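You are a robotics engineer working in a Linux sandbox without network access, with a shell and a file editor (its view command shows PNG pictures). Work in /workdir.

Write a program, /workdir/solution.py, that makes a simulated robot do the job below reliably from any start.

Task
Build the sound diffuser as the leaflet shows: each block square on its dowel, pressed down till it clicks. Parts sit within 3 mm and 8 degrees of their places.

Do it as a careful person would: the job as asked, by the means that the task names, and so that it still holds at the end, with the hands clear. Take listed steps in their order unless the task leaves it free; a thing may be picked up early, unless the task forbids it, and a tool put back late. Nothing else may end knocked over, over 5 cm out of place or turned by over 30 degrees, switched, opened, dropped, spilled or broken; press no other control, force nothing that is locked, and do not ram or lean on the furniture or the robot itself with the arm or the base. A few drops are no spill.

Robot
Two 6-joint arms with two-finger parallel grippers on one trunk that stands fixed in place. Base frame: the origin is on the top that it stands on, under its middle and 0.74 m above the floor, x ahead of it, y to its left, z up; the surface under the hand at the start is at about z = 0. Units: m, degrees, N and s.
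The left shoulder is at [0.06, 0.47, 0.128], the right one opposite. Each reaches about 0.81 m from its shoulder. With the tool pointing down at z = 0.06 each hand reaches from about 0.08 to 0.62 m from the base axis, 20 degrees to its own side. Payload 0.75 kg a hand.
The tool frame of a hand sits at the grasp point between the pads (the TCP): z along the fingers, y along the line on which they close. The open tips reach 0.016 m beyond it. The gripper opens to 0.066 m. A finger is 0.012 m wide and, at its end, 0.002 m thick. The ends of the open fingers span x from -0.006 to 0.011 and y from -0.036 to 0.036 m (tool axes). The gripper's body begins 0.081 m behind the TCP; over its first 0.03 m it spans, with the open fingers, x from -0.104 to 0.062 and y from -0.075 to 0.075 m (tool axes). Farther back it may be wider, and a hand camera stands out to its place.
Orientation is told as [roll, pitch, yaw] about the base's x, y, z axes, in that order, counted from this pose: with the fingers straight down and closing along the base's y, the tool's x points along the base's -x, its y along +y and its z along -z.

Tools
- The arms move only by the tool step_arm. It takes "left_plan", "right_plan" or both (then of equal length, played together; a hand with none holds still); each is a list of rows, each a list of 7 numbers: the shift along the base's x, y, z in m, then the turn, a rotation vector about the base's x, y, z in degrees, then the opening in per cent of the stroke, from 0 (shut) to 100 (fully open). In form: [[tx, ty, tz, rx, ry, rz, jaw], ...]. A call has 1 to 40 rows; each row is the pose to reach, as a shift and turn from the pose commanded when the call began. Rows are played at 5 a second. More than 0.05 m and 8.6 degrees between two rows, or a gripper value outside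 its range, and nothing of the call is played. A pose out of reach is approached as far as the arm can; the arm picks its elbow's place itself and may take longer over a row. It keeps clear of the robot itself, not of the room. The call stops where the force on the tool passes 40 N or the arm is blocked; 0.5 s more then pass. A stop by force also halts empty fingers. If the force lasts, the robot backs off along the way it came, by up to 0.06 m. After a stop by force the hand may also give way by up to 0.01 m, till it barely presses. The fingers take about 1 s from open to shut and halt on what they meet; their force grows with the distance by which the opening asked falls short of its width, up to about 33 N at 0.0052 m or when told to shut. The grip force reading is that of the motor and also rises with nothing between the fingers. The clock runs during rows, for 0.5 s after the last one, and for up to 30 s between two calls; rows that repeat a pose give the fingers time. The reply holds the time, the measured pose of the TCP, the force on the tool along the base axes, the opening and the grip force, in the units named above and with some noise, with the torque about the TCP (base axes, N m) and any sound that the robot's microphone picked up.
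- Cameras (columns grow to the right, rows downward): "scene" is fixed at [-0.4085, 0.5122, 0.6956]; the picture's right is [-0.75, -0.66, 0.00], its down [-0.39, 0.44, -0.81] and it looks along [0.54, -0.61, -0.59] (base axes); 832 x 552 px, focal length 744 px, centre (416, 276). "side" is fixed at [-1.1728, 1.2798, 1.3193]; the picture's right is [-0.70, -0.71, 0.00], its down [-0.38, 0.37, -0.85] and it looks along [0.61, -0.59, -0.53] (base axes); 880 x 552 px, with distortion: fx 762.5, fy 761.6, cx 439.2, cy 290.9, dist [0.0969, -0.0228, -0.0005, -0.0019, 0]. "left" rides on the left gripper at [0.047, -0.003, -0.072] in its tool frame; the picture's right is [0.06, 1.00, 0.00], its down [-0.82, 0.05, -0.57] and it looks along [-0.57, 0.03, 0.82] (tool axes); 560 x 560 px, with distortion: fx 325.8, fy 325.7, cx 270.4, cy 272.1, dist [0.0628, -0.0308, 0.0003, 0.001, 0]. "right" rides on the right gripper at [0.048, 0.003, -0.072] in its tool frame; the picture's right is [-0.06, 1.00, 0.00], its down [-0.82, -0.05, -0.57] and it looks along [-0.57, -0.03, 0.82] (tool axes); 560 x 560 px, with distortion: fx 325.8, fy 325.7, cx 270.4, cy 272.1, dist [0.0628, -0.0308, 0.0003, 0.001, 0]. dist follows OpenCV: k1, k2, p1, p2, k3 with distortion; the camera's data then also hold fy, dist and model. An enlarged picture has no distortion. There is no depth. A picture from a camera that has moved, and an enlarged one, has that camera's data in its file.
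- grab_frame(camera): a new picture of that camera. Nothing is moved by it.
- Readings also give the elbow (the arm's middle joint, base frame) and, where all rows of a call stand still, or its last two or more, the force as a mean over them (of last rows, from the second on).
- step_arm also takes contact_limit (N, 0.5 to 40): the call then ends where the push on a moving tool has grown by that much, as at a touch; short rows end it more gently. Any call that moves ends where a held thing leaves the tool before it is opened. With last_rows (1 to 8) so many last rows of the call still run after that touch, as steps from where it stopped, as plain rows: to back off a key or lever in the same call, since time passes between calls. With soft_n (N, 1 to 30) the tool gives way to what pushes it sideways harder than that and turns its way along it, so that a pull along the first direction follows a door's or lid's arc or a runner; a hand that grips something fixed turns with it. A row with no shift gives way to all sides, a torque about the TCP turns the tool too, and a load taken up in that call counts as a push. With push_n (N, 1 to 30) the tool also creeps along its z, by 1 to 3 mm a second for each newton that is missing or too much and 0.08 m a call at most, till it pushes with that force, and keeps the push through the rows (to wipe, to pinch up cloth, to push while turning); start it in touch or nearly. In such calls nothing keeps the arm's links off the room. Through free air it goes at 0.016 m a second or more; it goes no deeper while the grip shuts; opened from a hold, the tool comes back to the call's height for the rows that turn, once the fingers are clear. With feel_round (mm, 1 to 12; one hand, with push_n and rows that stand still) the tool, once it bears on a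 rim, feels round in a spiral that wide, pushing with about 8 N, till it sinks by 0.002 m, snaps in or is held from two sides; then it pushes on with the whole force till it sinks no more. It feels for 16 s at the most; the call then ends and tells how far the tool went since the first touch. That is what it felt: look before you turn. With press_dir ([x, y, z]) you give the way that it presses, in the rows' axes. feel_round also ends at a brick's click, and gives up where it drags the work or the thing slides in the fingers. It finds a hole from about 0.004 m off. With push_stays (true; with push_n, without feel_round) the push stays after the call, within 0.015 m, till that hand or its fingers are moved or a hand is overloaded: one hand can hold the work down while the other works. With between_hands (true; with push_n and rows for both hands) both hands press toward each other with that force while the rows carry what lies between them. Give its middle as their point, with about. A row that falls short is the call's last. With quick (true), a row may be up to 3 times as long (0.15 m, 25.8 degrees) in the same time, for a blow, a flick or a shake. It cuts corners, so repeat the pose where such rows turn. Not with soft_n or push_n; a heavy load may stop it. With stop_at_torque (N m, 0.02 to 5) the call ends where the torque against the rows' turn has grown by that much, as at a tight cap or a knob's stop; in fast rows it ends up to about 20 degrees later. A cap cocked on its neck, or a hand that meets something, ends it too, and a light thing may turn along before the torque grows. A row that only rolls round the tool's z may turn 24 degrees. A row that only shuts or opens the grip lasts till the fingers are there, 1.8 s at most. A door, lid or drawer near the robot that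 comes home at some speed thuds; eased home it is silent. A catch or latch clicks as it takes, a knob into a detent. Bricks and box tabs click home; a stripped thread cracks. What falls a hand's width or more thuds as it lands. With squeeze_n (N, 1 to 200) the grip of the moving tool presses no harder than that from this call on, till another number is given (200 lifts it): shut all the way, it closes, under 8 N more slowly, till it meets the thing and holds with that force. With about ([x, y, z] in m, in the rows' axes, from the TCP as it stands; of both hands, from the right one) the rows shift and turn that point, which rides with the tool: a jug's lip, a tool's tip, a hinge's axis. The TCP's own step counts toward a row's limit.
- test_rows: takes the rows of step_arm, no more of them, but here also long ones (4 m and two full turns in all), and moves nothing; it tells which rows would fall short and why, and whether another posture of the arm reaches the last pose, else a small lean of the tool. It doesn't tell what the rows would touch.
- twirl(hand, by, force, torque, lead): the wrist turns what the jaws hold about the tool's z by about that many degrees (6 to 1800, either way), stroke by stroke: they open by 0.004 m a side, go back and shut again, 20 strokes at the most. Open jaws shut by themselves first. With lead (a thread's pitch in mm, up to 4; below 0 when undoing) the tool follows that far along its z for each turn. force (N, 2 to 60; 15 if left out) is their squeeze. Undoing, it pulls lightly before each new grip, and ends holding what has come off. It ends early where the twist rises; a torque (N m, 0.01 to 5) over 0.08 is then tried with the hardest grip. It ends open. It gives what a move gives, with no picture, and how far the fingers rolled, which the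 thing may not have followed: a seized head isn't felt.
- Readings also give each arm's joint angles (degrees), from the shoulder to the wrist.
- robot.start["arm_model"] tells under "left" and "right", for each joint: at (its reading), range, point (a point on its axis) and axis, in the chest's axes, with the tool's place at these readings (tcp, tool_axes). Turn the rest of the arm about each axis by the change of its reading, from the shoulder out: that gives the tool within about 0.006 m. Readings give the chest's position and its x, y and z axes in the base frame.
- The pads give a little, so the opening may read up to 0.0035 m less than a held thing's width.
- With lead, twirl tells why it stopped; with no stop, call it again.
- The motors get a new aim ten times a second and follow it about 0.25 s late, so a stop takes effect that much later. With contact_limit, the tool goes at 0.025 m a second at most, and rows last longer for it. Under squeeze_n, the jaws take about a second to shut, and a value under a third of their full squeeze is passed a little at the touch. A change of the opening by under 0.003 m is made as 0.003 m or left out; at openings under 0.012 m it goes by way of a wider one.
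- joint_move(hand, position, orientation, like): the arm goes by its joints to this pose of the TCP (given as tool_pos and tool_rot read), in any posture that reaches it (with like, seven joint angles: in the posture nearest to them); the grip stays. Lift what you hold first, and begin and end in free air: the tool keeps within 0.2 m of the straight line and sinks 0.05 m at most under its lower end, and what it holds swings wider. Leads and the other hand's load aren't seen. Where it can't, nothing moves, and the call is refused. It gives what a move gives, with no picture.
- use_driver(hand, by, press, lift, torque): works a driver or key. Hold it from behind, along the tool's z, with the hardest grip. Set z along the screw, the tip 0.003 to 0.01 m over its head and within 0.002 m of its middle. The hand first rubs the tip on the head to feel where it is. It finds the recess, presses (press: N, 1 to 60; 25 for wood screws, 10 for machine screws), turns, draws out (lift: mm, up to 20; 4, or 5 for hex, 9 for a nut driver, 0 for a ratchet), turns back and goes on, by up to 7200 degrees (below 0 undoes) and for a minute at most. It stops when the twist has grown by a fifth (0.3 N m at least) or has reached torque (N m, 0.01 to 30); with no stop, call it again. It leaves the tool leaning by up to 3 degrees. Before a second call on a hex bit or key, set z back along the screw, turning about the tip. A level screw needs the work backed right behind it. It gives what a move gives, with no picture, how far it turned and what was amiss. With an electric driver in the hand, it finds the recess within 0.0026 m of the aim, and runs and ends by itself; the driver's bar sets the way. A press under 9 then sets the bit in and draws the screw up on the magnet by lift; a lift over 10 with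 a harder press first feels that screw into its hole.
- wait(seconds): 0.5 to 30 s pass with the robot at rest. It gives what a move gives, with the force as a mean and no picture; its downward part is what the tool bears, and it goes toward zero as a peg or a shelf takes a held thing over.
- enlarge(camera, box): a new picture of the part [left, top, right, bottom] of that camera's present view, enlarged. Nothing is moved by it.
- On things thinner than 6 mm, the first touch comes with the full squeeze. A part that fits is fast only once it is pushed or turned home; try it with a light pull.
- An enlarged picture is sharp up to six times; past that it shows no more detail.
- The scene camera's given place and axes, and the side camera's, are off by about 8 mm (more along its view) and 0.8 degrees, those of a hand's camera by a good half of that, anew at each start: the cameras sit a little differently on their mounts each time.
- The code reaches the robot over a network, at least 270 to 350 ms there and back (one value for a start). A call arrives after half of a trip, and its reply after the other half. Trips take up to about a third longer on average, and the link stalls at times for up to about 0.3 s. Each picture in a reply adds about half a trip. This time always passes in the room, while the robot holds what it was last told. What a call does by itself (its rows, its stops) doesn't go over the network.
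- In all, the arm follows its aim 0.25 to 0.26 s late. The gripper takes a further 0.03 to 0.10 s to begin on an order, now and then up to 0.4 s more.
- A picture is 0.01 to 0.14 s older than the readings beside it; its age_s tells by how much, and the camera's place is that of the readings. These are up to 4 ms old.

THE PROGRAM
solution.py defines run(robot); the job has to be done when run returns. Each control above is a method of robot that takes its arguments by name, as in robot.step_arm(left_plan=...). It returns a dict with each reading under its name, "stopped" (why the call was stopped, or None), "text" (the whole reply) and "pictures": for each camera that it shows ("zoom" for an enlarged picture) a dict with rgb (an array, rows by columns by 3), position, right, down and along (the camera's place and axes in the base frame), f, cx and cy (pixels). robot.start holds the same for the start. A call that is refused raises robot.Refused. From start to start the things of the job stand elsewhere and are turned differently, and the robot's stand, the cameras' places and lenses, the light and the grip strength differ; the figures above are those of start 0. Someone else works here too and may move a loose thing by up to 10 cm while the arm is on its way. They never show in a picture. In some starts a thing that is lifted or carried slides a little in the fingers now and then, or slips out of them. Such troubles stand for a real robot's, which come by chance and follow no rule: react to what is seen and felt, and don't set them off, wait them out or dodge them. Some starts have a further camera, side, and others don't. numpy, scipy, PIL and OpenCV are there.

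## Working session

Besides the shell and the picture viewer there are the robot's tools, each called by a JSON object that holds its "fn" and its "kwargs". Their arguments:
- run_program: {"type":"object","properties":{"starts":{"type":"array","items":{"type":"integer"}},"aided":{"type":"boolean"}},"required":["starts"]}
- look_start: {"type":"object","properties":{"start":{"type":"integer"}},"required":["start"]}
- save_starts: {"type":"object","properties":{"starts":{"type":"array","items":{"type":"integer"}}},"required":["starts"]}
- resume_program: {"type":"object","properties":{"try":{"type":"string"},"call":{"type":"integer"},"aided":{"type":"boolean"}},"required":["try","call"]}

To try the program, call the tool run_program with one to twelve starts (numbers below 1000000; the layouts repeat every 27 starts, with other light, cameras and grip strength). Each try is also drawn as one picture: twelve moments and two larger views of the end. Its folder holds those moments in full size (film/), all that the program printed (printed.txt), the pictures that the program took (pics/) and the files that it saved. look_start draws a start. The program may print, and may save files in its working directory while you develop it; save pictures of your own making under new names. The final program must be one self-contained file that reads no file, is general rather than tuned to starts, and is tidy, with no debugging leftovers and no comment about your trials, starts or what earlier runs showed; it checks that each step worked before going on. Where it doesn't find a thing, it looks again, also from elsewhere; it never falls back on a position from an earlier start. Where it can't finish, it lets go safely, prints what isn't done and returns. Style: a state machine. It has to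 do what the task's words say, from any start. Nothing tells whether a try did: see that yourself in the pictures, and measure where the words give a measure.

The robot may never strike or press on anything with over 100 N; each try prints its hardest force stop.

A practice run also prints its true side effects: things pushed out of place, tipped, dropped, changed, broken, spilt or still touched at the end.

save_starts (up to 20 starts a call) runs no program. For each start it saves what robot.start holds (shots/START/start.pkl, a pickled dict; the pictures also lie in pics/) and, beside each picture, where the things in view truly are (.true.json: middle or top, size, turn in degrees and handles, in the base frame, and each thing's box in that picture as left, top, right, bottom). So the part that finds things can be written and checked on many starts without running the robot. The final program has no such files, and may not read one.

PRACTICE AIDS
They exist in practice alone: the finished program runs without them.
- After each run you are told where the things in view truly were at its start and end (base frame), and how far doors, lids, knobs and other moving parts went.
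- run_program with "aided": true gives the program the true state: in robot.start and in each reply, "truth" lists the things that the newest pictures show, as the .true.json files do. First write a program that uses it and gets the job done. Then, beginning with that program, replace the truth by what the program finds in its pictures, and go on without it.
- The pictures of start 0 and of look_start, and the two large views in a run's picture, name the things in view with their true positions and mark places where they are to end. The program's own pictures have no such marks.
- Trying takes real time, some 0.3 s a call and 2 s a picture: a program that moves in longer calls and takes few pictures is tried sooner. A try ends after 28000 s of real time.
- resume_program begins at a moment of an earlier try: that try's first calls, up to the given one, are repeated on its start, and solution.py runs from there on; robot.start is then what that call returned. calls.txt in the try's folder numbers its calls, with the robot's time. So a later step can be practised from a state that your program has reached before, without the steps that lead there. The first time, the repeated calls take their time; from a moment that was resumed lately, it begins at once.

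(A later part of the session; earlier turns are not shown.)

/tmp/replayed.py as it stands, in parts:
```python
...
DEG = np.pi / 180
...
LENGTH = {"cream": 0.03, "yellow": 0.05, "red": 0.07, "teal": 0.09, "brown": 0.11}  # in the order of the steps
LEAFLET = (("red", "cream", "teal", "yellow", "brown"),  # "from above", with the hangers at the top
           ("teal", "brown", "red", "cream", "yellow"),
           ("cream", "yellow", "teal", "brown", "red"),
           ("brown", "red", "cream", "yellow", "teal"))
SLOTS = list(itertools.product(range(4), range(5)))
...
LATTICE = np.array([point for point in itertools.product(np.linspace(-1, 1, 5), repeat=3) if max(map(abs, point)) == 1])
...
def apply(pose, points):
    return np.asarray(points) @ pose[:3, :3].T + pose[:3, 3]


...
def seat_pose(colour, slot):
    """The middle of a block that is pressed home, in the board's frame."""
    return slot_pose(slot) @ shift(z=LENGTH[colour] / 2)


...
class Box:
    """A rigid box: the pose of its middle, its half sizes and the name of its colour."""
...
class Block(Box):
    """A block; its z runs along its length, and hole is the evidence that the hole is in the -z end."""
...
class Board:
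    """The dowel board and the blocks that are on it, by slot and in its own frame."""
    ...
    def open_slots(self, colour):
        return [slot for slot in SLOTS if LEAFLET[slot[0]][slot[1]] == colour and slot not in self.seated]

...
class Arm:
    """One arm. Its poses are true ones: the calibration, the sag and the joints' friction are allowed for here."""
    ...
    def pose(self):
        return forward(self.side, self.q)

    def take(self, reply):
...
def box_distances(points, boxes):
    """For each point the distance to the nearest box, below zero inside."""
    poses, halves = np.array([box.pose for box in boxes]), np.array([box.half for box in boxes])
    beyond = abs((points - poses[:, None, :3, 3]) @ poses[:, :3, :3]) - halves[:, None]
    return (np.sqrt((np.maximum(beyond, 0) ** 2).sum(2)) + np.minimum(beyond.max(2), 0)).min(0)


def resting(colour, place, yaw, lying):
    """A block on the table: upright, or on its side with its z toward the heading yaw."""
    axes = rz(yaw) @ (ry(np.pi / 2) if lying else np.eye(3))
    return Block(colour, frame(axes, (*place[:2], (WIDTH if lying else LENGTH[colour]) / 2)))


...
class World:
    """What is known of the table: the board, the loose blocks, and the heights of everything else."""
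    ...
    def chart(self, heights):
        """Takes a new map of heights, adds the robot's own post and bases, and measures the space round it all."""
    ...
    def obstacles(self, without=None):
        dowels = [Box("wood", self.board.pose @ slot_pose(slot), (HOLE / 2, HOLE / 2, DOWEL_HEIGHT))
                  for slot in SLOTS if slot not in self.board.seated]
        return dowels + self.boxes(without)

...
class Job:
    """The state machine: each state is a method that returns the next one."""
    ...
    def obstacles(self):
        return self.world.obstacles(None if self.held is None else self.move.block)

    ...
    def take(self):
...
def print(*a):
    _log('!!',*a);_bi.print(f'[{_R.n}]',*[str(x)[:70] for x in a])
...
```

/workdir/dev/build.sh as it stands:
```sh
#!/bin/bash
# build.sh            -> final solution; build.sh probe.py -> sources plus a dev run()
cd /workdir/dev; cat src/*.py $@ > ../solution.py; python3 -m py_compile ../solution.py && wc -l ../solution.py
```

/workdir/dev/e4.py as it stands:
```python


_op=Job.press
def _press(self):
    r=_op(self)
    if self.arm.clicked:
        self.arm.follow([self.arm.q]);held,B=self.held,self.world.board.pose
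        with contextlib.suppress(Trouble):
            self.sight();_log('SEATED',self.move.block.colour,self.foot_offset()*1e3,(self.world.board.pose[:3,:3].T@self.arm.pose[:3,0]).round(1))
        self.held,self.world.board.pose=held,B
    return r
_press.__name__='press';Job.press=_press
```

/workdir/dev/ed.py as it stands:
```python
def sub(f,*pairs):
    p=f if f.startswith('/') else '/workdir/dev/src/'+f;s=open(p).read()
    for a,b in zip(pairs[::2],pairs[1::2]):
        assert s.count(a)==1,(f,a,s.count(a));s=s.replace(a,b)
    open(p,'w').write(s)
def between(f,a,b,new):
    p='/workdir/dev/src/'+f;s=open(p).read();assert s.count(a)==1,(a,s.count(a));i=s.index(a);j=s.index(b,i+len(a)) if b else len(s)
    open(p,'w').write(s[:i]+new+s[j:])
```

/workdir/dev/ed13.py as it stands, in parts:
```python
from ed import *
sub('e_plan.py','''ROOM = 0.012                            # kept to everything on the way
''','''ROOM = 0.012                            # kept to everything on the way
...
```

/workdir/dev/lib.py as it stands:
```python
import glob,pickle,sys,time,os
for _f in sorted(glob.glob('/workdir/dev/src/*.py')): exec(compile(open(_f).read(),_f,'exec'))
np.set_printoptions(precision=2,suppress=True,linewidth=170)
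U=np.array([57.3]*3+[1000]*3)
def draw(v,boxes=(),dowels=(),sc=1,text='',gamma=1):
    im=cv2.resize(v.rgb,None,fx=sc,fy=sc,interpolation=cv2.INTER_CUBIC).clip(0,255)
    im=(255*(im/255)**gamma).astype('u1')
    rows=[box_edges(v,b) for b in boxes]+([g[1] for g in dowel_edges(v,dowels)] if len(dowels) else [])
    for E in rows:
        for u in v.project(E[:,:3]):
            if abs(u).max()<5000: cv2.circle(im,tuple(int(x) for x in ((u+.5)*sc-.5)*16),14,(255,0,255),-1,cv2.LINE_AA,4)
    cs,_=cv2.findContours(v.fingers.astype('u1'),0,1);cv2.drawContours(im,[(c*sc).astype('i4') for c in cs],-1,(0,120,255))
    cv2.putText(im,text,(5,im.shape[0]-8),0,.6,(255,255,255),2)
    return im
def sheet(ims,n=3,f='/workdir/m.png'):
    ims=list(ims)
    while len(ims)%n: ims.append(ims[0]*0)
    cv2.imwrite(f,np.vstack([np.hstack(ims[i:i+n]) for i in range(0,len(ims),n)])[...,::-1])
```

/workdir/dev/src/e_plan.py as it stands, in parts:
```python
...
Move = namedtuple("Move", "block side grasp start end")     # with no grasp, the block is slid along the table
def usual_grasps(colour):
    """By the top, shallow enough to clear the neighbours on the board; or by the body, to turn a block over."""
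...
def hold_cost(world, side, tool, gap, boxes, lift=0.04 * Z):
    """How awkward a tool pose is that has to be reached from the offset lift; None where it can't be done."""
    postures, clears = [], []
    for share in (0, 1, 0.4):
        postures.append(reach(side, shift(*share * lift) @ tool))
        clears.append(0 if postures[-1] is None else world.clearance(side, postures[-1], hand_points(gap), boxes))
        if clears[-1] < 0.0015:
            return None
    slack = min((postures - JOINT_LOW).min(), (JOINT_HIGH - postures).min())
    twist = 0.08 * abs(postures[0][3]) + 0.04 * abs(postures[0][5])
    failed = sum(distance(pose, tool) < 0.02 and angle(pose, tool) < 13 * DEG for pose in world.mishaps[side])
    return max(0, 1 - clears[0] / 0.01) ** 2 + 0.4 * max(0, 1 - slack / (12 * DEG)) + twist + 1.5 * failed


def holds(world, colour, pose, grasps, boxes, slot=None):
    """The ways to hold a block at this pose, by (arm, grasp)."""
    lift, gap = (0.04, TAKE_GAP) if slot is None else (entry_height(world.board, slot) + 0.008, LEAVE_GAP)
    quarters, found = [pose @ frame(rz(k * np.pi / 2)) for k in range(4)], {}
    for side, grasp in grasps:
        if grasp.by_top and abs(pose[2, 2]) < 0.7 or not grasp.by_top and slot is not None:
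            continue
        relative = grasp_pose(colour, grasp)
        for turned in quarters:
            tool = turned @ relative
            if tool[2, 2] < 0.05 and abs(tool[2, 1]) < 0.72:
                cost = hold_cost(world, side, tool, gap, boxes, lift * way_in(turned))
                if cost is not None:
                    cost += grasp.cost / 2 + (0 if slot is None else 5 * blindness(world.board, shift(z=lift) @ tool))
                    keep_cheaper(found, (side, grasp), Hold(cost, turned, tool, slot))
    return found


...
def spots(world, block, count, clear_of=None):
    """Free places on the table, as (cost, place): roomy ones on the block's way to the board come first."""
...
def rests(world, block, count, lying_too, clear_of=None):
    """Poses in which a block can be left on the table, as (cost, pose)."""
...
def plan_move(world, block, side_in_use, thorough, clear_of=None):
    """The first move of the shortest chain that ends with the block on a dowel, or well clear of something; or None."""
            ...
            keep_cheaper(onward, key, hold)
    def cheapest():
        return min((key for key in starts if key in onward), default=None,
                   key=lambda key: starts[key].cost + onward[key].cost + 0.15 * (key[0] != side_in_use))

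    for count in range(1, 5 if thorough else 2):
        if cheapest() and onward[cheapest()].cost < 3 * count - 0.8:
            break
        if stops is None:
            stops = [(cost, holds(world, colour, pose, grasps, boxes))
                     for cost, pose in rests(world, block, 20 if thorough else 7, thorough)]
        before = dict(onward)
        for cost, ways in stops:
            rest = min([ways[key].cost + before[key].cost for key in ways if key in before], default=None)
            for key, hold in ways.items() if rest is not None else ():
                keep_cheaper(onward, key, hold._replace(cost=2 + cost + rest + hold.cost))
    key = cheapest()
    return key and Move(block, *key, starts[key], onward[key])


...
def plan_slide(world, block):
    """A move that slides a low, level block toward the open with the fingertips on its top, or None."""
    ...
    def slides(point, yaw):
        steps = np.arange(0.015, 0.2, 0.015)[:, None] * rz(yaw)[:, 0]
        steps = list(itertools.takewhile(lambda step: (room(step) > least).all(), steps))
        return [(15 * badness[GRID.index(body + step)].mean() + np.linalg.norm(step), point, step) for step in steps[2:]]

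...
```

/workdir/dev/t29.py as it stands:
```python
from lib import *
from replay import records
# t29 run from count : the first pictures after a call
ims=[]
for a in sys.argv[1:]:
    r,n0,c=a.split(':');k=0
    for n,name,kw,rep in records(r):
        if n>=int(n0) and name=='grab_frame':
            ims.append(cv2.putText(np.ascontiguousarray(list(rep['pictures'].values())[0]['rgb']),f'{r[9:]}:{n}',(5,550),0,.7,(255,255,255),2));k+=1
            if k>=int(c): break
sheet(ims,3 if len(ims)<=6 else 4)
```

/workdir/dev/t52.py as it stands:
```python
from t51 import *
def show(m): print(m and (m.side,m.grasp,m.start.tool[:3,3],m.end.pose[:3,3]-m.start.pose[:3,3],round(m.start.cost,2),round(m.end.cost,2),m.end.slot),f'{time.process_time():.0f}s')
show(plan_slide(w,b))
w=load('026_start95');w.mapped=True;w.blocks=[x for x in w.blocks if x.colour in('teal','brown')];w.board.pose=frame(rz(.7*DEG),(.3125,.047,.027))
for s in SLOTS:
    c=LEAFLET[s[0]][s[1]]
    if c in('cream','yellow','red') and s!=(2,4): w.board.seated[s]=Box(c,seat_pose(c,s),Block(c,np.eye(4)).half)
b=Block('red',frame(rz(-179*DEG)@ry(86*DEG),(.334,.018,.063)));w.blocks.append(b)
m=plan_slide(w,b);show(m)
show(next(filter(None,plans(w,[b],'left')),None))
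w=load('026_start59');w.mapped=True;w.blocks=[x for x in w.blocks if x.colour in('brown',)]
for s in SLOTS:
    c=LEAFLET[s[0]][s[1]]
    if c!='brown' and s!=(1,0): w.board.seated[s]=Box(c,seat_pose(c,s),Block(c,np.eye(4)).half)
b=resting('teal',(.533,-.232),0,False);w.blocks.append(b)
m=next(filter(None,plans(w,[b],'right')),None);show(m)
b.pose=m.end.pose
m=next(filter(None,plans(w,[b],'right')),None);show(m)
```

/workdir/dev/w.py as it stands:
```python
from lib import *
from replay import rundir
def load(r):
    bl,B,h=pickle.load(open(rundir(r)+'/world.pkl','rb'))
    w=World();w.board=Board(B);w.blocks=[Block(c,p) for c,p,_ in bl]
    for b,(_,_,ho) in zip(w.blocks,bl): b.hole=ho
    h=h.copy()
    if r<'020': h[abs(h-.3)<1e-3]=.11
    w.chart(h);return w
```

```bash
cd /workdir/dev; cat > t54.py <<'E'
from w import *
w=load('026_start59');w.mapped=True;w.blocks=[x for x in w.blocks if x.colour in('brown',)]
for s in SLOTS:
    c=LEAFLET[s[0]][s[1]]
    if c!='brown' and s!=(1,0): w.board.seated[s]=Box(c,seat_pose(c,s),Block(c,np.eye(4)).half)
b=resting('teal',(.533,-.232),0,False);w.blocks.append(b)
def show(m): print(m and (m.side,m.grasp,m.start.tool[:3,3],m.end.pose[:3,3],round(m.start.cost,2),round(m.end.cost,2),m.end.slot),f'{time.process_time():.0f}s')
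print([(round(c,2),p[:2]) for c,p in spots(w,b,20)])
print({(k[0],round(k[1].lean/DEG),round(k[1].depth,3)):round(v.cost,2) for k,v in holds(w,'teal',b.pose,usual_grasps('teal'),w.obstacles(b)).items()})
show(plan_move(w,b,'right',False));show(plan_move(w,b,'right',True))
E
python3 t54.py; grep MOVE ../runs/026_start59/trace.txt | sed -n '/^\[8[0-9][0-9] /p;/^\[9[0-2][0-9] /p' | cut -c1-170
```

```text
[(np.float64(0.36), array([ 0.53, -0.23])), (np.float64(0.37), array([ 0.49, -0.22])), (np.float64(0.41), array([ 0.5 , -0.26])), (np.float64(0.43), array([ 0.58, -0.24])), (np.float64(0.44), array([ 0.46, -0.27])), (np.float64(0.45), array([ 0.54, -0.28])), (np.float64(0.49), array([ 0.41, -0.28])), (np.float64(0.49), array([ 0.5 , -0.31])), (np.float64(0.5), array([ 0.59, -0.28])), (np.float64(0.51), array([ 0.45, -0.31])), (np.float64(0.52), array([ 0.24, -0.13])), (np.float64(0.53), array([ 0.54, -0.32])), (np.float64(0.54), array([ 0.37, -0.3 ])), (np.float64(0.55), array([ 0.41, -0.33])), (np.float64(0.57), array([ 0.58, -0.32])), (np.float64(0.57), array([ 0.48, -0.35])), (np.float64(0.57), array([ 0.22, -0.17])), (np.float64(0.58), array([ 0.2 , -0.13])), (np.float64(0.59), array([ 0.44, -0.36])), (np.float64(0.6), array([ 0.36, -0.34]))]
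{('right', 10, np.float64(0.03)): np.float64(0.08), ('right', 10, np.float64(0.017)): np.float64(0.15), ('right', 10, np.float64(0.011)): np.float64(0.43), ('right', 18, np.float64(0.029)): np.float64(0.04), ('right', 18, np.float64(0.016)): np.float64(0.11), ('right', 18, np.float64(0.01)): np.float64(0.39), ('right', 26, np.float64(0.028)): np.float64(0.11), ('right', 26, np.float64(0.015)): np.float64(0.18), ('right', 26, np.float64(0.009)): np.float64(0.46), ('right', 33, np.float64(0.027)): np.float64(0.17), ('right', 33, np.float64(0.014)): np.float64(0.25), ('right', 33, np.float64(0.008)): np.float64(0.52), ('right', 40, np.float64(0.026)): np.float64(0.25), ('right', 40, np.float64(0.013)): np.float64(0.32), ('right', 40, np.float64(0.007)): np.float64(0.59), ('right', -40, 0.034): np.float64(0.15), ('right', 40, 0.034): np.float64(0.14), ('right', -48, 0.034): np.float64(0.13), ('right', 48, 0.034): np.float64(0.15), ('right', -56, 0.034): np.float64(0.16), ('right', 56, 0.034): np.float64(0.2), ('right', 66, 0.034): np.float64(0.25), ('right', 78, 0.034): np.float64(0.53)}
('right', Grasp(lean=0.6981317007977318, roll=0, depth=np.float64(0.0068651585209721575), by_top=True, cost=0.975), array([ 0.53, -0.23,  0.09]), array([0.33, 0.14, 0.07]), np.float64(0.59), np.float64(4.52), (1, 0)) 3s
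('right', Grasp(lean=0.3141592653589793, roll=0, depth=np.float64(0.028796586996694965), by_top=True, cost=0.0), array([ 0.53, -0.23,  0.07]), array([ 0.24, -0.13,  0.04]), np.float64(0.04), np.float64(2.66), None) 10s
[800 1891] MOVE teal [ 240 -131   45] z[0. 0. 1.] yaw120 h2.0 left lean18 r0 d16 0.11 0.16 (0, 2) [373.8  59.6  73. ] cpu311
[836 1961] MOVE teal [502 408  17] z[0.9  0.45 0.  ] yaw26 h0.0 left lean-56 r0 d34 0.33 2.8 None [420. 248.  45.] cpu319
[838 1969] MOVE teal [500 410  19] z[-0.9  -0.44 -0.  ] yaw-154 h2.0 left lean56 r0 d34 0.16 2.86 None [420. 252.  45.] cpu322
[854 2006] MOVE teal [419 253  45] z[0. 0. 1.] yaw-120 h2.0 left lean18 r0 d16 0.08 0.2 (2, 2) [295.   58.2  73.2] cpu323
[886 2067] MOVE teal [ 554 -263   18] z[0.57 0.82 0.  ] yaw55 h1.0 right lean-90 r0 d45 0.24 5.76 None [ 532. -232.   19.] cpu334
[902 2111] MOVE teal [ 531 -232   19] z[-1.  0.  0.] yaw180 h1.0 right lean-56 r0 d34 0.16 4.3 None [ 532. -232.   45.] cpu336
[919 2144] MOVE teal [ 533 -232   45] z[0. 0. 1.] yaw-90 h2.0 right lean40 r0 d7 0.59 1.19 (1, 0) [334.7 140.4  73.3] cpu336
```

```bash
cd /workdir/dev; cat > ed14.py <<'E'
from ed import *
sub('e_plan.py','else 5 * blindness','else 6 * blindness')
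between('e_plan.py','''    def cheapest():''','''        before = dict(onward)''','''    for moves in range(1, 6 if thorough else 3):
        choices = [(starts[key].cost + onward[key].cost + 0.15 * (key[0] != side_in_use), key)
                   for key in starts if key in onward and onward[key].cost < 2.2 * moves]
        if choices:
            key = min(choices)[1]
            return Move(block, *key, starts[key], onward[key])
        if stops is None:
            stops = [(cost, holds(world, colour, pose, grasps, boxes))
                     for cost, pose in rests(world, block, 20 if thorough else 7, thorough)]
''')
sub('e_plan.py','''    key = cheapest()
    return key and Move(block, *key, starts[key], onward[key])
''','''    return None
''')
E
python3 ed14.py; python3 t54.py | tail -2;  sed -n '/^def plan_move/,/^def fingertip/p' src/e_plan.py
cat > t55.py <<'E'
# how blind are the slot holds that were used? (nominal: every slot, every usual grasp, as the board fills)
from w import *
import collections
for r in sys.argv[1:]:
    w=load(r);w.mapped=True;w.blocks=[];out=[]
    for c in LENGTH:
        for s in w.board.open_slots(c):
            for t in w.board.open_slots(c):
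                if t!=s: w.board.seated[t]=Box(c,seat_pose(c,t),Block(c,np.eye(4)).half)
            H=holds(w,c,w.board.pose@seat_pose(c,s),usual_grasps(c),w.obstacles(),s)
            out.append(min([h.cost for h in H.values()],default=99))
            for t in list(w.board.seated):
                if w.board.seated[t].colour==c: del w.board.seated[t]
        for s in w.board.open_slots(c): w.board.seated[s]=Box(c,seat_pose(c,s),Block(c,np.eye(4)).half)
    print(r,np.round(out,1))
E
python3 t55.py $(cd ../runs; ls -d 026_start* 023_start1[1-9] 023_start9)
```

```text
None 3s
('right', Grasp(lean=0.3141592653589793, roll=0, depth=np.float64(0.028796586996694965), by_top=True, cost=0.0), array([ 0.53, -0.23,  0.07]), array([ 0.24, -0.13,  0.04]), np.float64(0.04), np.float64(2.66), None) 10s
def plan_move(world, block, side_in_use, thorough, clear_of=None):
    """The first move of the shortest chain that ends with the block on a dowel, or well clear of something; or None."""
    colour, board, boxes = block.colour, world.board, world.obstacles(block)
    grasps, onward, stops = usual_grasps(colour), {}, None
    starts = holds(world, colour, block.pose, grasps, boxes)
    if thorough:
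        awkward = holds(world, colour, block.pose, awkward_grasps(colour), boxes)
        starts.update(sorted(awkward.items(), key=lambda item: item[1].cost)[:4])
        grasps += [key for key in starts if key not in grasps]
    if not starts:
        return None
    if clear_of is None:
        covered = [slot for other in world.blocks if other is not block for slot in world.covered_slots(other)]
        goals = [(board.pose @ seat_pose(colour, slot), slot) for slot in board.open_slots(colour) if slot not in covered]
    else:
        goals = [(pose, None) for _, pose in rests(world, block, 6, True, clear_of)]
    for pose, slot in goals:
        for key, hold in holds(world, colour, pose, grasps, boxes, slot).items():
            keep_cheaper(onward, key, hold)
    for moves in range(1, 6 if thorough else 3):
        choices = [(starts[key].cost + onward[key].cost + 0.15 * (key[0] != side_in_use), key)
                   for key in starts if key in onward and onward[key].cost < 2.2 * moves]
        if choices:
            key = min(choices)[1]
            return Move(block, *key, starts[key], onward[key])
        if stops is None:
            stops = [(cost, holds(world, colour, pose, grasps, boxes))
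                     for cost, pose in rests(world, block, 20 if thorough else 7, thorough)]
        before = dict(onward)
        for cost, ways in stops:
            rest = min([ways[key].cost + before[key].cost for key in ways if key in before], default=None)
            for key, hold in ways.items() if rest is not None else ():
                keep_cheaper(onward, key, hold._replace(cost=2 + cost + rest + hold.cost))
    return None


def fingertip(tool):
023_start11 [0.3 0.3 0.3 0.3 1.  0.1 0.1 0.  0.1 0.2 0.2 0.2 0.2 0.1 0.2 0.2 0.  0.1 0.1 0. ]
023_start16 [0.2 0.2 0.3 0.2 0.1 0.1 0.2 0.1 0.1 0.1 0.1 0.1 0.1 0.  0.1 0.1 0.  0.2 0.2 0.1]
023_start18 [0.3 0.3 0.3 0.3 0.1 0.1 0.2 0.1 0.1 0.2 0.1 0.1 0.1 0.  0.1 0.1 0.  0.2 0.2 0.1]
023_start19 [0.3 0.3 0.3 0.3 1.  0.1 0.1 0.  0.1 0.2 0.2 0.2 0.2 0.1 0.2 0.2 0.1 0.1 0.1 0. ]
023_start9 [0.3 0.3 0.3 0.3 0.2 0.1 0.1 0.  0.1 0.2 0.2 0.2 0.2 0.1 0.2 0.2 0.1 0.1 0.1 0. ]
026_start54 [0.3 0.3 0.3 0.3 0.2 0.1 0.1 0.  0.1 0.2 0.2 0.2 0.2 0.1 0.2 0.2 0.1 0.1 0.1 0. ]
026_start55 [0.3 0.3 0.3 0.3 0.1 0.1 0.1 0.1 0.  0.2 0.2 0.2 0.2 0.1 0.2 0.2 0.  0.1 0.2 0. ]
026_start56 [0.3 0.3 0.3 0.3 0.1 0.1 0.1 0.  0.1 0.2 0.2 0.2 0.2 0.1 0.2 0.2 0.1 0.1 0.1 0. ]
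026_start57 [0.3 0.3 0.3 0.3 0.1 0.1 0.1 0.  0.1 0.2 0.2 0.2 0.2 0.1 0.2 0.2 0.1 0.1 0.1 0. ]
026_start58 [0.3 0.3 0.3 0.3 0.1 0.  0.1 0.  0.1 0.2 0.2 0.2 0.2 0.1 0.2 0.2 0.  0.1 0.1 0. ]
026_start59 [0.3 0.3 0.3 0.3 0.4 0.1 0.1 0.  0.1 0.2 0.2 0.2 0.2 0.1 0.2 0.2 0.  0.1 0.1 0. ]
026_start60 [0.3 0.3 0.3 0.3 0.1 0.1 0.1 0.  0.  0.2 0.2 0.2 0.2 0.1 0.2 0.2 0.  0.1 0.1 0. ]
026_start61 [0.3 0.3 0.3 0.3 1.  0.1 0.2 0.  0.1 0.2 0.2 0.1 0.1 0.1 0.2 0.1 0.  0.1 0.1 0.1]
026_start62 [0.3 0.3 0.3 0.3 0.2 0.1 0.1 0.  0.1 0.2 0.2 0.2 0.2 0.1 0.2 0.2 0.1 0.1 0.1 0. ]
026_start64 [0.3 0.3 0.3 0.3 0.2 0.1 0.1 0.  0.1 0.2 0.2 0.2 0.2 0.1 0.2 0.2 0.1 0.1 0.1 0. ]
026_start94 [0.3 0.3 0.3 0.3 0.1 0.  0.2 0.  0.1 0.2 0.1 0.1 0.1 0.1 0.1 0.3 0.  0.2 0.2 0.1]
026_start95 [0.3 0.3 0.3 0.3 0.1 0.2 0.2 0.2 0.1 0.2 0.1 0.1 0.1 0.  0.1 0.1 0.1 0.2 0.2 0.1]
```

```bash
cd /workdir/dev; cat > e8.py <<'E'


# dev: takes up a pickled state after resume_program
import glob as _gl
def _resumed(self,robot):
    t=robot.start['time_s'];d=min((_pk.load(open(f,'rb')) for f in _gl.glob('/workdir/falls/state_*.pkl')),key=lambda d:abs(d['t']-t))
    self.robot=robot;self.arms={};self.views=[];self.move=self.held=self.place=None;self.tries=0
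    for s,v in d['arms'].items():
        a=self.arms[s]=Arm.__new__(Arm);a.robot,a.side,a.clicked=robot,s,False;vars(a).update(v)
        a.take(robot.start if f'{s}_tool_pos' in robot.start else robot.wait(seconds=0.5))
    self.arm=self.arms[d['side']];w=self.world=World();w.board=Board(d['board']);w.tone=d['tone'];w.chart(d['heights']);w.mapped=True
    for s,c in d['seated'].items(): w.board.seated[s]=Box(c,seat_pose(c,s),Block(c,np.eye(4)).half)
    for c,p,h in d['blocks']:
        b=Block(c,p);b.hole=h;w.blocks.append(b)
    self.begin=self.choose
Job.__init__=_resumed
E
python3 - <<'E'
import pickle,base64,zlib,glob,numpy as np
def plain(x):
    if isinstance(x,np.ndarray): return ('A',x.tolist())
    if isinstance(x,dict): return {k:plain(v) for k,v in x.items()}
    if isinstance(x,(list,tuple)): return type(x)(plain(v) for v in x)
    return x
S=[pickle.load(open(f,'rb')) for f in glob.glob('/workdir/falls/state_*.pkl')]
s=open('/workdir/dev/e8.py').read().replace("(_pk.load(open(f,'rb')) for f in _gl.glob('/workdir/falls/state_*.pkl'))","_pk.loads(_zl.decompress(_b6.b64decode(_ST)))")
s=s.replace("import glob as _gl","import zlib as _zl,base64 as _b6\n_ST="+repr(base64.b64encode(zlib.compress(pickle.dumps(S)))))
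open('/workdir/dev/e8b.py','w').write(s);print(len(s))
E
./build.sh trace.py e8b.py
```

```text
17383
1968 ../solution.py
```

{"fn": "resume_program", "kwargs": {"try": "026_start95", "call": 663}}

```text
start 95: the program ran to its end; ended at 2393 s after 450 calls; force stops 0; side effects: none; picture: runs/027_start95/film.png
truly, at the start (base frame, m): dowel board middle [0.313, 0.057, 0.02], turned 1.0 degrees; cream block middle [0.428, 0.319, 0.015], turned 174.0 degrees; cream block middle [0.081, 0.041, 0.015], turned 180.0 degrees; cream block middle [0.096, 0.266, 0.015], turned -20.0 degrees; cream block middle [0.148, 0.05, 0.015], turned 152.0 degrees; yellow block middle [0.021, -0.139, 0.019], turned 59.0 degrees; yellow block middle [0.401, 0.231, 0.019], turned -103.0 degrees; yellow block middle [0.071, -0.308, 0.019], turned 77.0 degrees; yellow block middle [0.2, 0.258, 0.019], turned 158.0 degrees; red block middle [0.202, -0.117, 0.019], turned 119.0 degrees; red block middle [0.474, -0.196, 0.019], turned -51.0 degrees; red block middle [0.329, -0.292, 0.019], turned 92.0 degrees; red block middle [0.328, 0.346, 0.019], turned 134.0 degrees; teal block middle [0.449, -0.401, 0.019], turned -178.0 degrees; teal block middle [0.083, 0.141, 0.019], turned 156.0 degrees; teal block middle [0.34, -0.182, 0.019], turned 18.0 degrees
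truly, at the end (base frame, m): dowel board middle [0.312, 0.058, 0.02], turned 1.0 degrees; cream block middle [0.233, 0.018, 0.042], turned 91.0 degrees; cream block middle [0.352, 0.06, 0.042], turned -89.0 degrees; cream block middle [0.314, -0.021, 0.042], turned 91.0 degrees; cream block middle [0.272, 0.098, 0.042], turned -179.0 degrees; yellow block middle [0.352, 0.1, 0.052], turned 1.0 degrees; yellow block middle [0.354, -0.02, 0.052], turned 91.0 degrees; yellow block middle [0.273, 0.018, 0.052], turned -179.0 degrees; yellow block middle [0.392, 0.06, 0.052], turned -179.0 degrees; red block middle [0.274, -0.022, 0.062], turned -179.0 degrees; red block middle [0.312, 0.059, 0.062], turned -179.0 degrees; red block middle [0.232, 0.098, 0.062], turned 0.0 degrees; red block middle [0.358, 0.02, 0.059], turned 2.0 degrees; teal block middle [0.449, -0.401, 0.019], turned -178.0 degrees; teal block middle [0.083, 0.141, 0.019], turned 156.0 degrees; teal block middle [0.34, -0.182, 0.019], turned 18.0 degrees
[3] peek: the red block isn't where it was
[69] choose: no red block in sight
[108] choose: no red block in sight
[156] choose: no red block in sight
[195] choose: no red block in sight
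[242] choose: no red block in sight
[335] choose: no red block in sight
[359] choose: no way to take a red block
[369] choose: no way to take a red block
[379] choose: no way to take a red block
[389] choose: no way to take a red block
[399] choose: no way to take a red block
[409] choose: no way to take a red block
[419] choose: no way to take a red block
[429] choose: no way to take a red block
[439] choose: no way to take a red block
[450] Not done: 1 red, 4 teal, 4 brown blocks are still to be fitted.
seated 11 cpu 134
```

```bash
cd /workdir/dev; grep -v 'board fits\| search ' ../runs/027_start95/trace.txt | head -50 | cut -c1-200; python3 t29.py 027_start95:1:1 027_start95:8:3 027_start95:345:2
```

```text
[0 0] MOVE red [334  18  63] z[-1.   -0.01  0.07] yaw-179 h0.0 right SLIDE 0.13 0 None [379.4  18.6  63.2] cpu3
[3 1428] !! peek: the red block isn't where it was
[16 1455] SEARCHED missing [] new [] gone []
[16 1455] MOVE red [335  20  62] z[-1.   -0.    0.07] yaw-180 h1.0 left SLIDE 0.17 0 None [380.3  20.1  61.7] cpu6
[20 1467]  seen fits2 sup0.87 n39 [-0.3 -0.3  0.9 -1.9 -1.2  1.3] 1.0
[23 1473]    settle 1 0.84
[69 1568] SEARCHED missing ['red'] new [] gone ['red [380  20  62] z[-1.   -0.    0.07] yaw-180 h1.0']
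[69 1568] !! choose: no red block in sight
[108 1656] SEARCHED missing ['red'] new [] gone []
[108 1656] !! choose: no red block in sight
[156 1763] SEARCHED missing ['red'] new [] gone []
[156 1763] !! choose: no red block in sight
[195 1852] SEARCHED missing ['red'] new [] gone []
[195 1852] !! choose: no red block in sight
[242 1959] SEARCHED missing ['red'] new [] gone []
[242 1959] !! choose: no red block in sight
[274 2030] SEARCHED missing [] new ['red [351  22  58] z[-1.    0.   -0.01] yaw180 h1.2'] gone []
[274 2030] MOVE red [351  22  58] z[-1.    0.   -0.01] yaw180 h1.2 left SLIDE 0.13 0 None [426.5  21.9  57.8] cpu93
[278 2047]  seen fits2 sup0.91 n42 [-0.2  0.7  0.9 -0.7 -1.7  0.9] 1.2
[281 2053]    settle 1 1.46
[335 2169] SEARCHED missing ['red'] new [] gone ['red [426  22  58] z[-1.    0.   -0.01] yaw180 h1.2']
[335 2169] !! choose: no red block in sight
[359 2221] SEARCHED missing [] new ['red [362  20  59] z[-0.91 -0.02  0.42] yaw-179 h2.0'] gone []
[359 2221] !! choose: no way to take a red block
[369 2243] SEARCHED missing [] new [] gone []
[369 2243] !! choose: no way to take a red block
[379 2262] SEARCHED missing [] new [] gone []
[379 2262] !! choose: no way to take a red block
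[389 2279] SEARCHED missing [] new [] gone []
[389 2279] !! choose: no way to take a red block
[399 2297] SEARCHED missing [] new [] gone []
[399 2297] !! choose: no way to take a red block
[409 2314] SEARCHED missing [] new [] gone []
[409 2314] !! choose: no way to take a red block
[419 2334] SEARCHED missing [] new [] gone []
[419 2334] !! choose: no way to take a red block
[429 2352] SEARCHED missing [] new [] gone []
[429 2352] !! choose: no way to take a red block
[439 2370] SEARCHED missing [] new [] gone []
[439 2370] !! choose: no way to take a red block
[449 2388] SEARCHED missing [] new [] gone []
[450 2393] !! Not done: 1 red, 4 teal, 4 brown blocks are still to be fitted.
```

View /workdir/m.png

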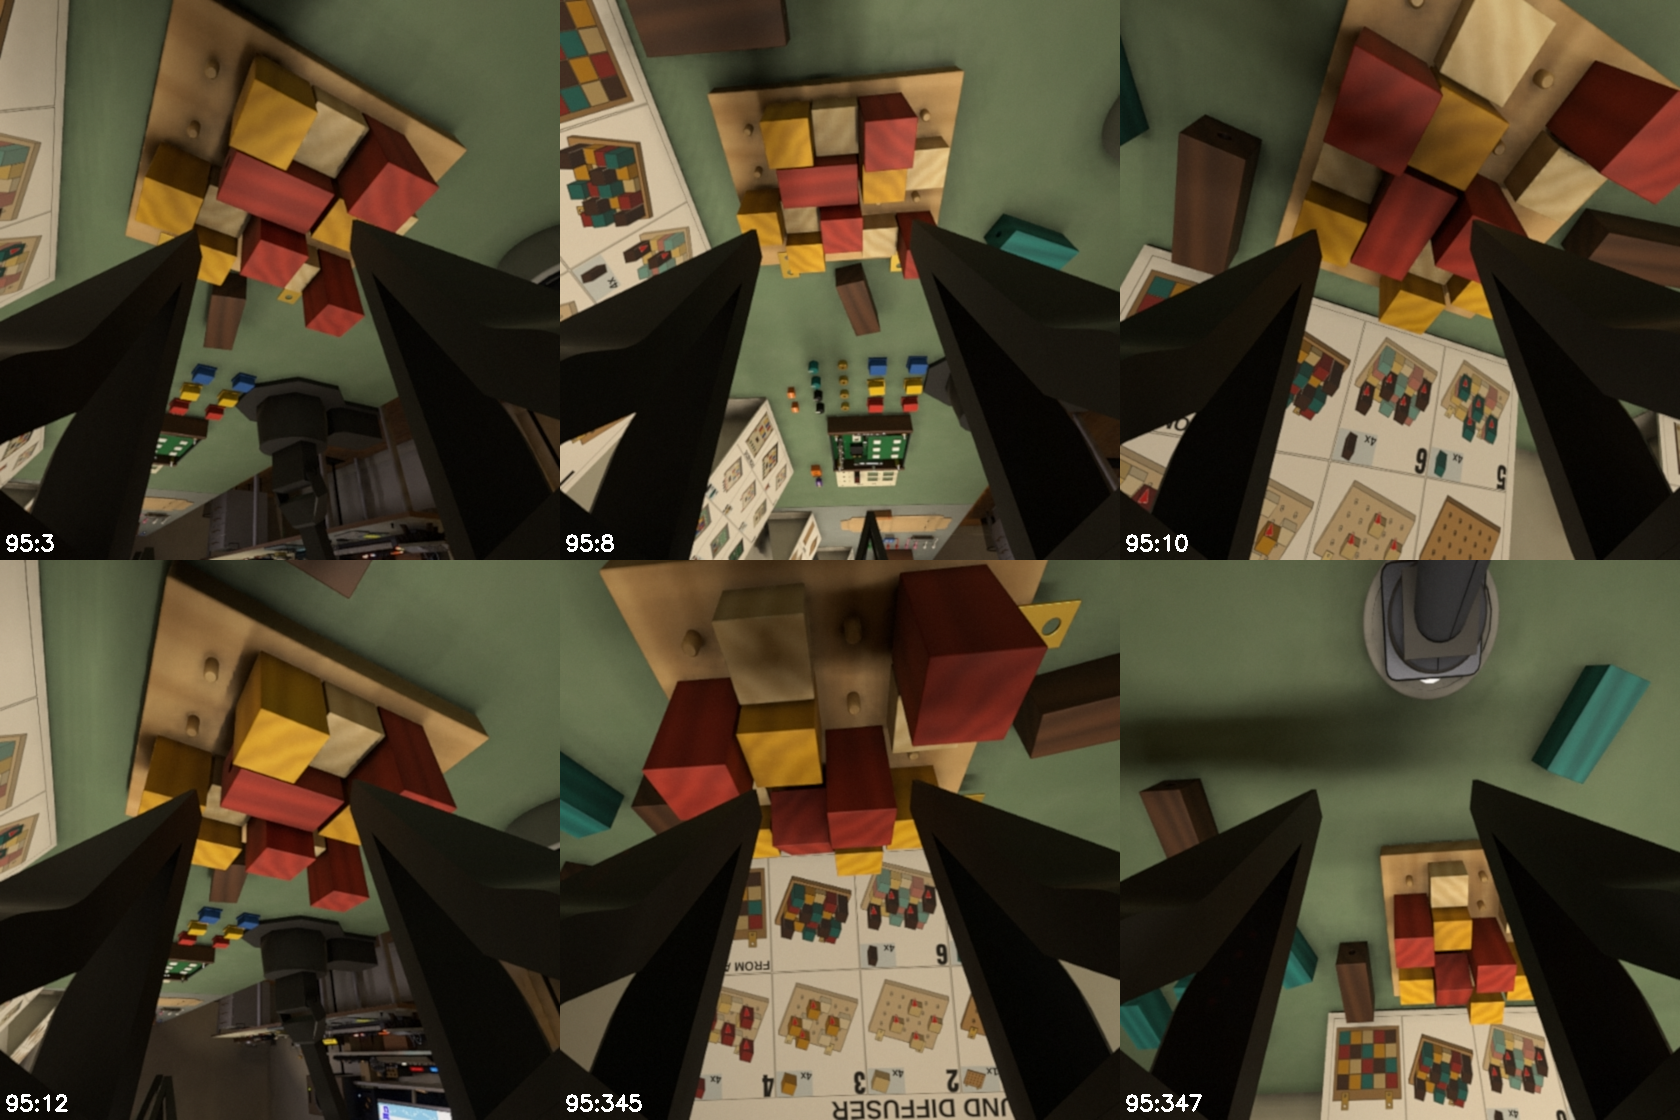

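```bash
cd /workdir/dev; cat > ed15.py <<'E'
from ed import *
between('e_plan.py','''def plan_slide(world, block):''','''    def slides(point, yaw):''','''def plan_slide(world, block):
    """A move that slides a low block along the table toward the open, with the fingertips on its top; or None."""
    boxes, body = world.obstacles(block), apply(block.pose, LATTICE * block.half)
    upright = np.argmax(abs(block.pose[2, :3]))
    top = block.pose[:3, 3] + Z * block.half[upright]
    if top[2] > 0.055 or body[:, 2].max() > top[2] + 0.003:
        return None

    def room(step):
        """The map errs on the safe side, so the block may brush along what it shows."""
        return np.array([world.room(body + step, []).min() + 0.014, box_distances(body + step, boxes).min()])

''')
E
python3 ed15.py; python3 t52.py | head -2; ./build.sh trace.py e8b.py
```

```text
('left', None, array([0.52, 0.  , 0.06]), array([-0.01,  0.19,  0.  ]), np.float64(0.85), 0, None) 1s
None 2s
1968 ../solution.py
```

{"fn": "resume_program", "kwargs": {"try": "026_start94", "call": 1187}}

```text
start 94: the program ran to its end; ended at 2837 s after 93 calls; force stops 0; side effects: none; picture: runs/028_start94/film.png
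truly, at the start (base frame, m): dowel board middle [0.374, -0.074, 0.02], turned 97.0 degrees; cream block middle [0.116, 0.173, 0.015], turned 110.0 degrees; cream block middle [0.186, -0.004, 0.015], turned -79.0 degrees; cream block middle [0.476, 0.221, 0.015], turned 52.0 degrees; cream block middle [0.177, -0.135, 0.015], turned -92.0 degrees; yellow block middle [0.34, -0.399, 0.019], turned -94.0 degrees; yellow block middle [0.24, 0.149, 0.019], turned 31.0 degrees; yellow block middle [0.065, -0.302, 0.019], turned 21.0 degrees; yellow block middle [0.346, 0.087, 0.019], turned -178.0 degrees; red block middle [0.086, -0.194, 0.019], turned -143.0 degrees; red block middle [0.209, -0.466, 0.019], turned -137.0 degrees; red block middle [0.183, -0.242, 0.019], turned -69.0 degrees; red block middle [0.466, 0.124, 0.019], turned -46.0 degrees; teal block middle [0.319, -0.259, 0.019], turned -2.0 degrees; teal block middle [0.328, 0.231, 0.019], turned -83.0 degrees; teal block middle [0.428, -0.275, 0.019], turned 47.0 degrees
truly, at the end (base frame, m): dowel board middle [0.373, -0.075, 0.02], turned 97.0 degrees; cream block middle [0.337, -0.119, 0.042], turned 7.0 degrees; cream block middle [0.452, -0.065, 0.042], turned -173.0 degrees; cream block middle [0.367, -0.035, 0.042], turned 7.0 degrees; cream block middle [0.422, -0.149, 0.042], turned -173.0 degrees; yellow block middle [0.328, -0.04, 0.052], turned -173.0 degrees; yellow block middle [0.447, -0.025, 0.052], turned -173.0 degrees; yellow block middle [0.417, -0.109, 0.052], turned -173.0 degrees; yellow block middle [0.362, 0.005, 0.052], turned -173.0 degrees; red block middle [0.456, -0.105, 0.062], turned 7.0 degrees; red block middle [0.372, -0.075, 0.062], turned 7.0 degrees;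 red block middle [0.342, -0.159, 0.062], turned -172.0 degrees; red block middle [0.402, 0.01, 0.062], turned 97.0 degrees; teal block middle [0.382, -0.154, 0.072], turned 97.0 degrees; teal block middle [0.412, -0.07, 0.072], turned 97.0 degrees; teal block middle [0.442, 0.015, 0.072], turned -83.0 degrees
[93] All blocks are pressed home.
seated 20 cpu 20
```

```bash
cd /workdir/dev; (python3 mock.py 023_start11 > /tmp/m0.txt 2>&1 &  python3 mock.py 026_start59 0.01 > /tmp/m2.txt 2>&1; wait; tail -5 /tmp/m0.txt; tail -30 /tmp/m2.txt | cut -c1-200); ./build.sh trace.py e4.py
```

```text
023_start11 [818] All blocks are pressed home.
seated 20 calls 818 sim 1667 cpu 128
026_start59 [287] set_down: blocked
[309] take: blocked
[340] enter: blocked
[477] set_down: blocked
[586] peek: blocked
[814] enter: blocked
[855] take: blocked
[920] enter: blocked
[927] set_down: blocked
[980] approach: no view of the brown block
[1025] enter: blocked
[1076] All blocks are pressed home.
seated 20 calls 1076 sim 2198 cpu 292
1963 ../solution.py
```

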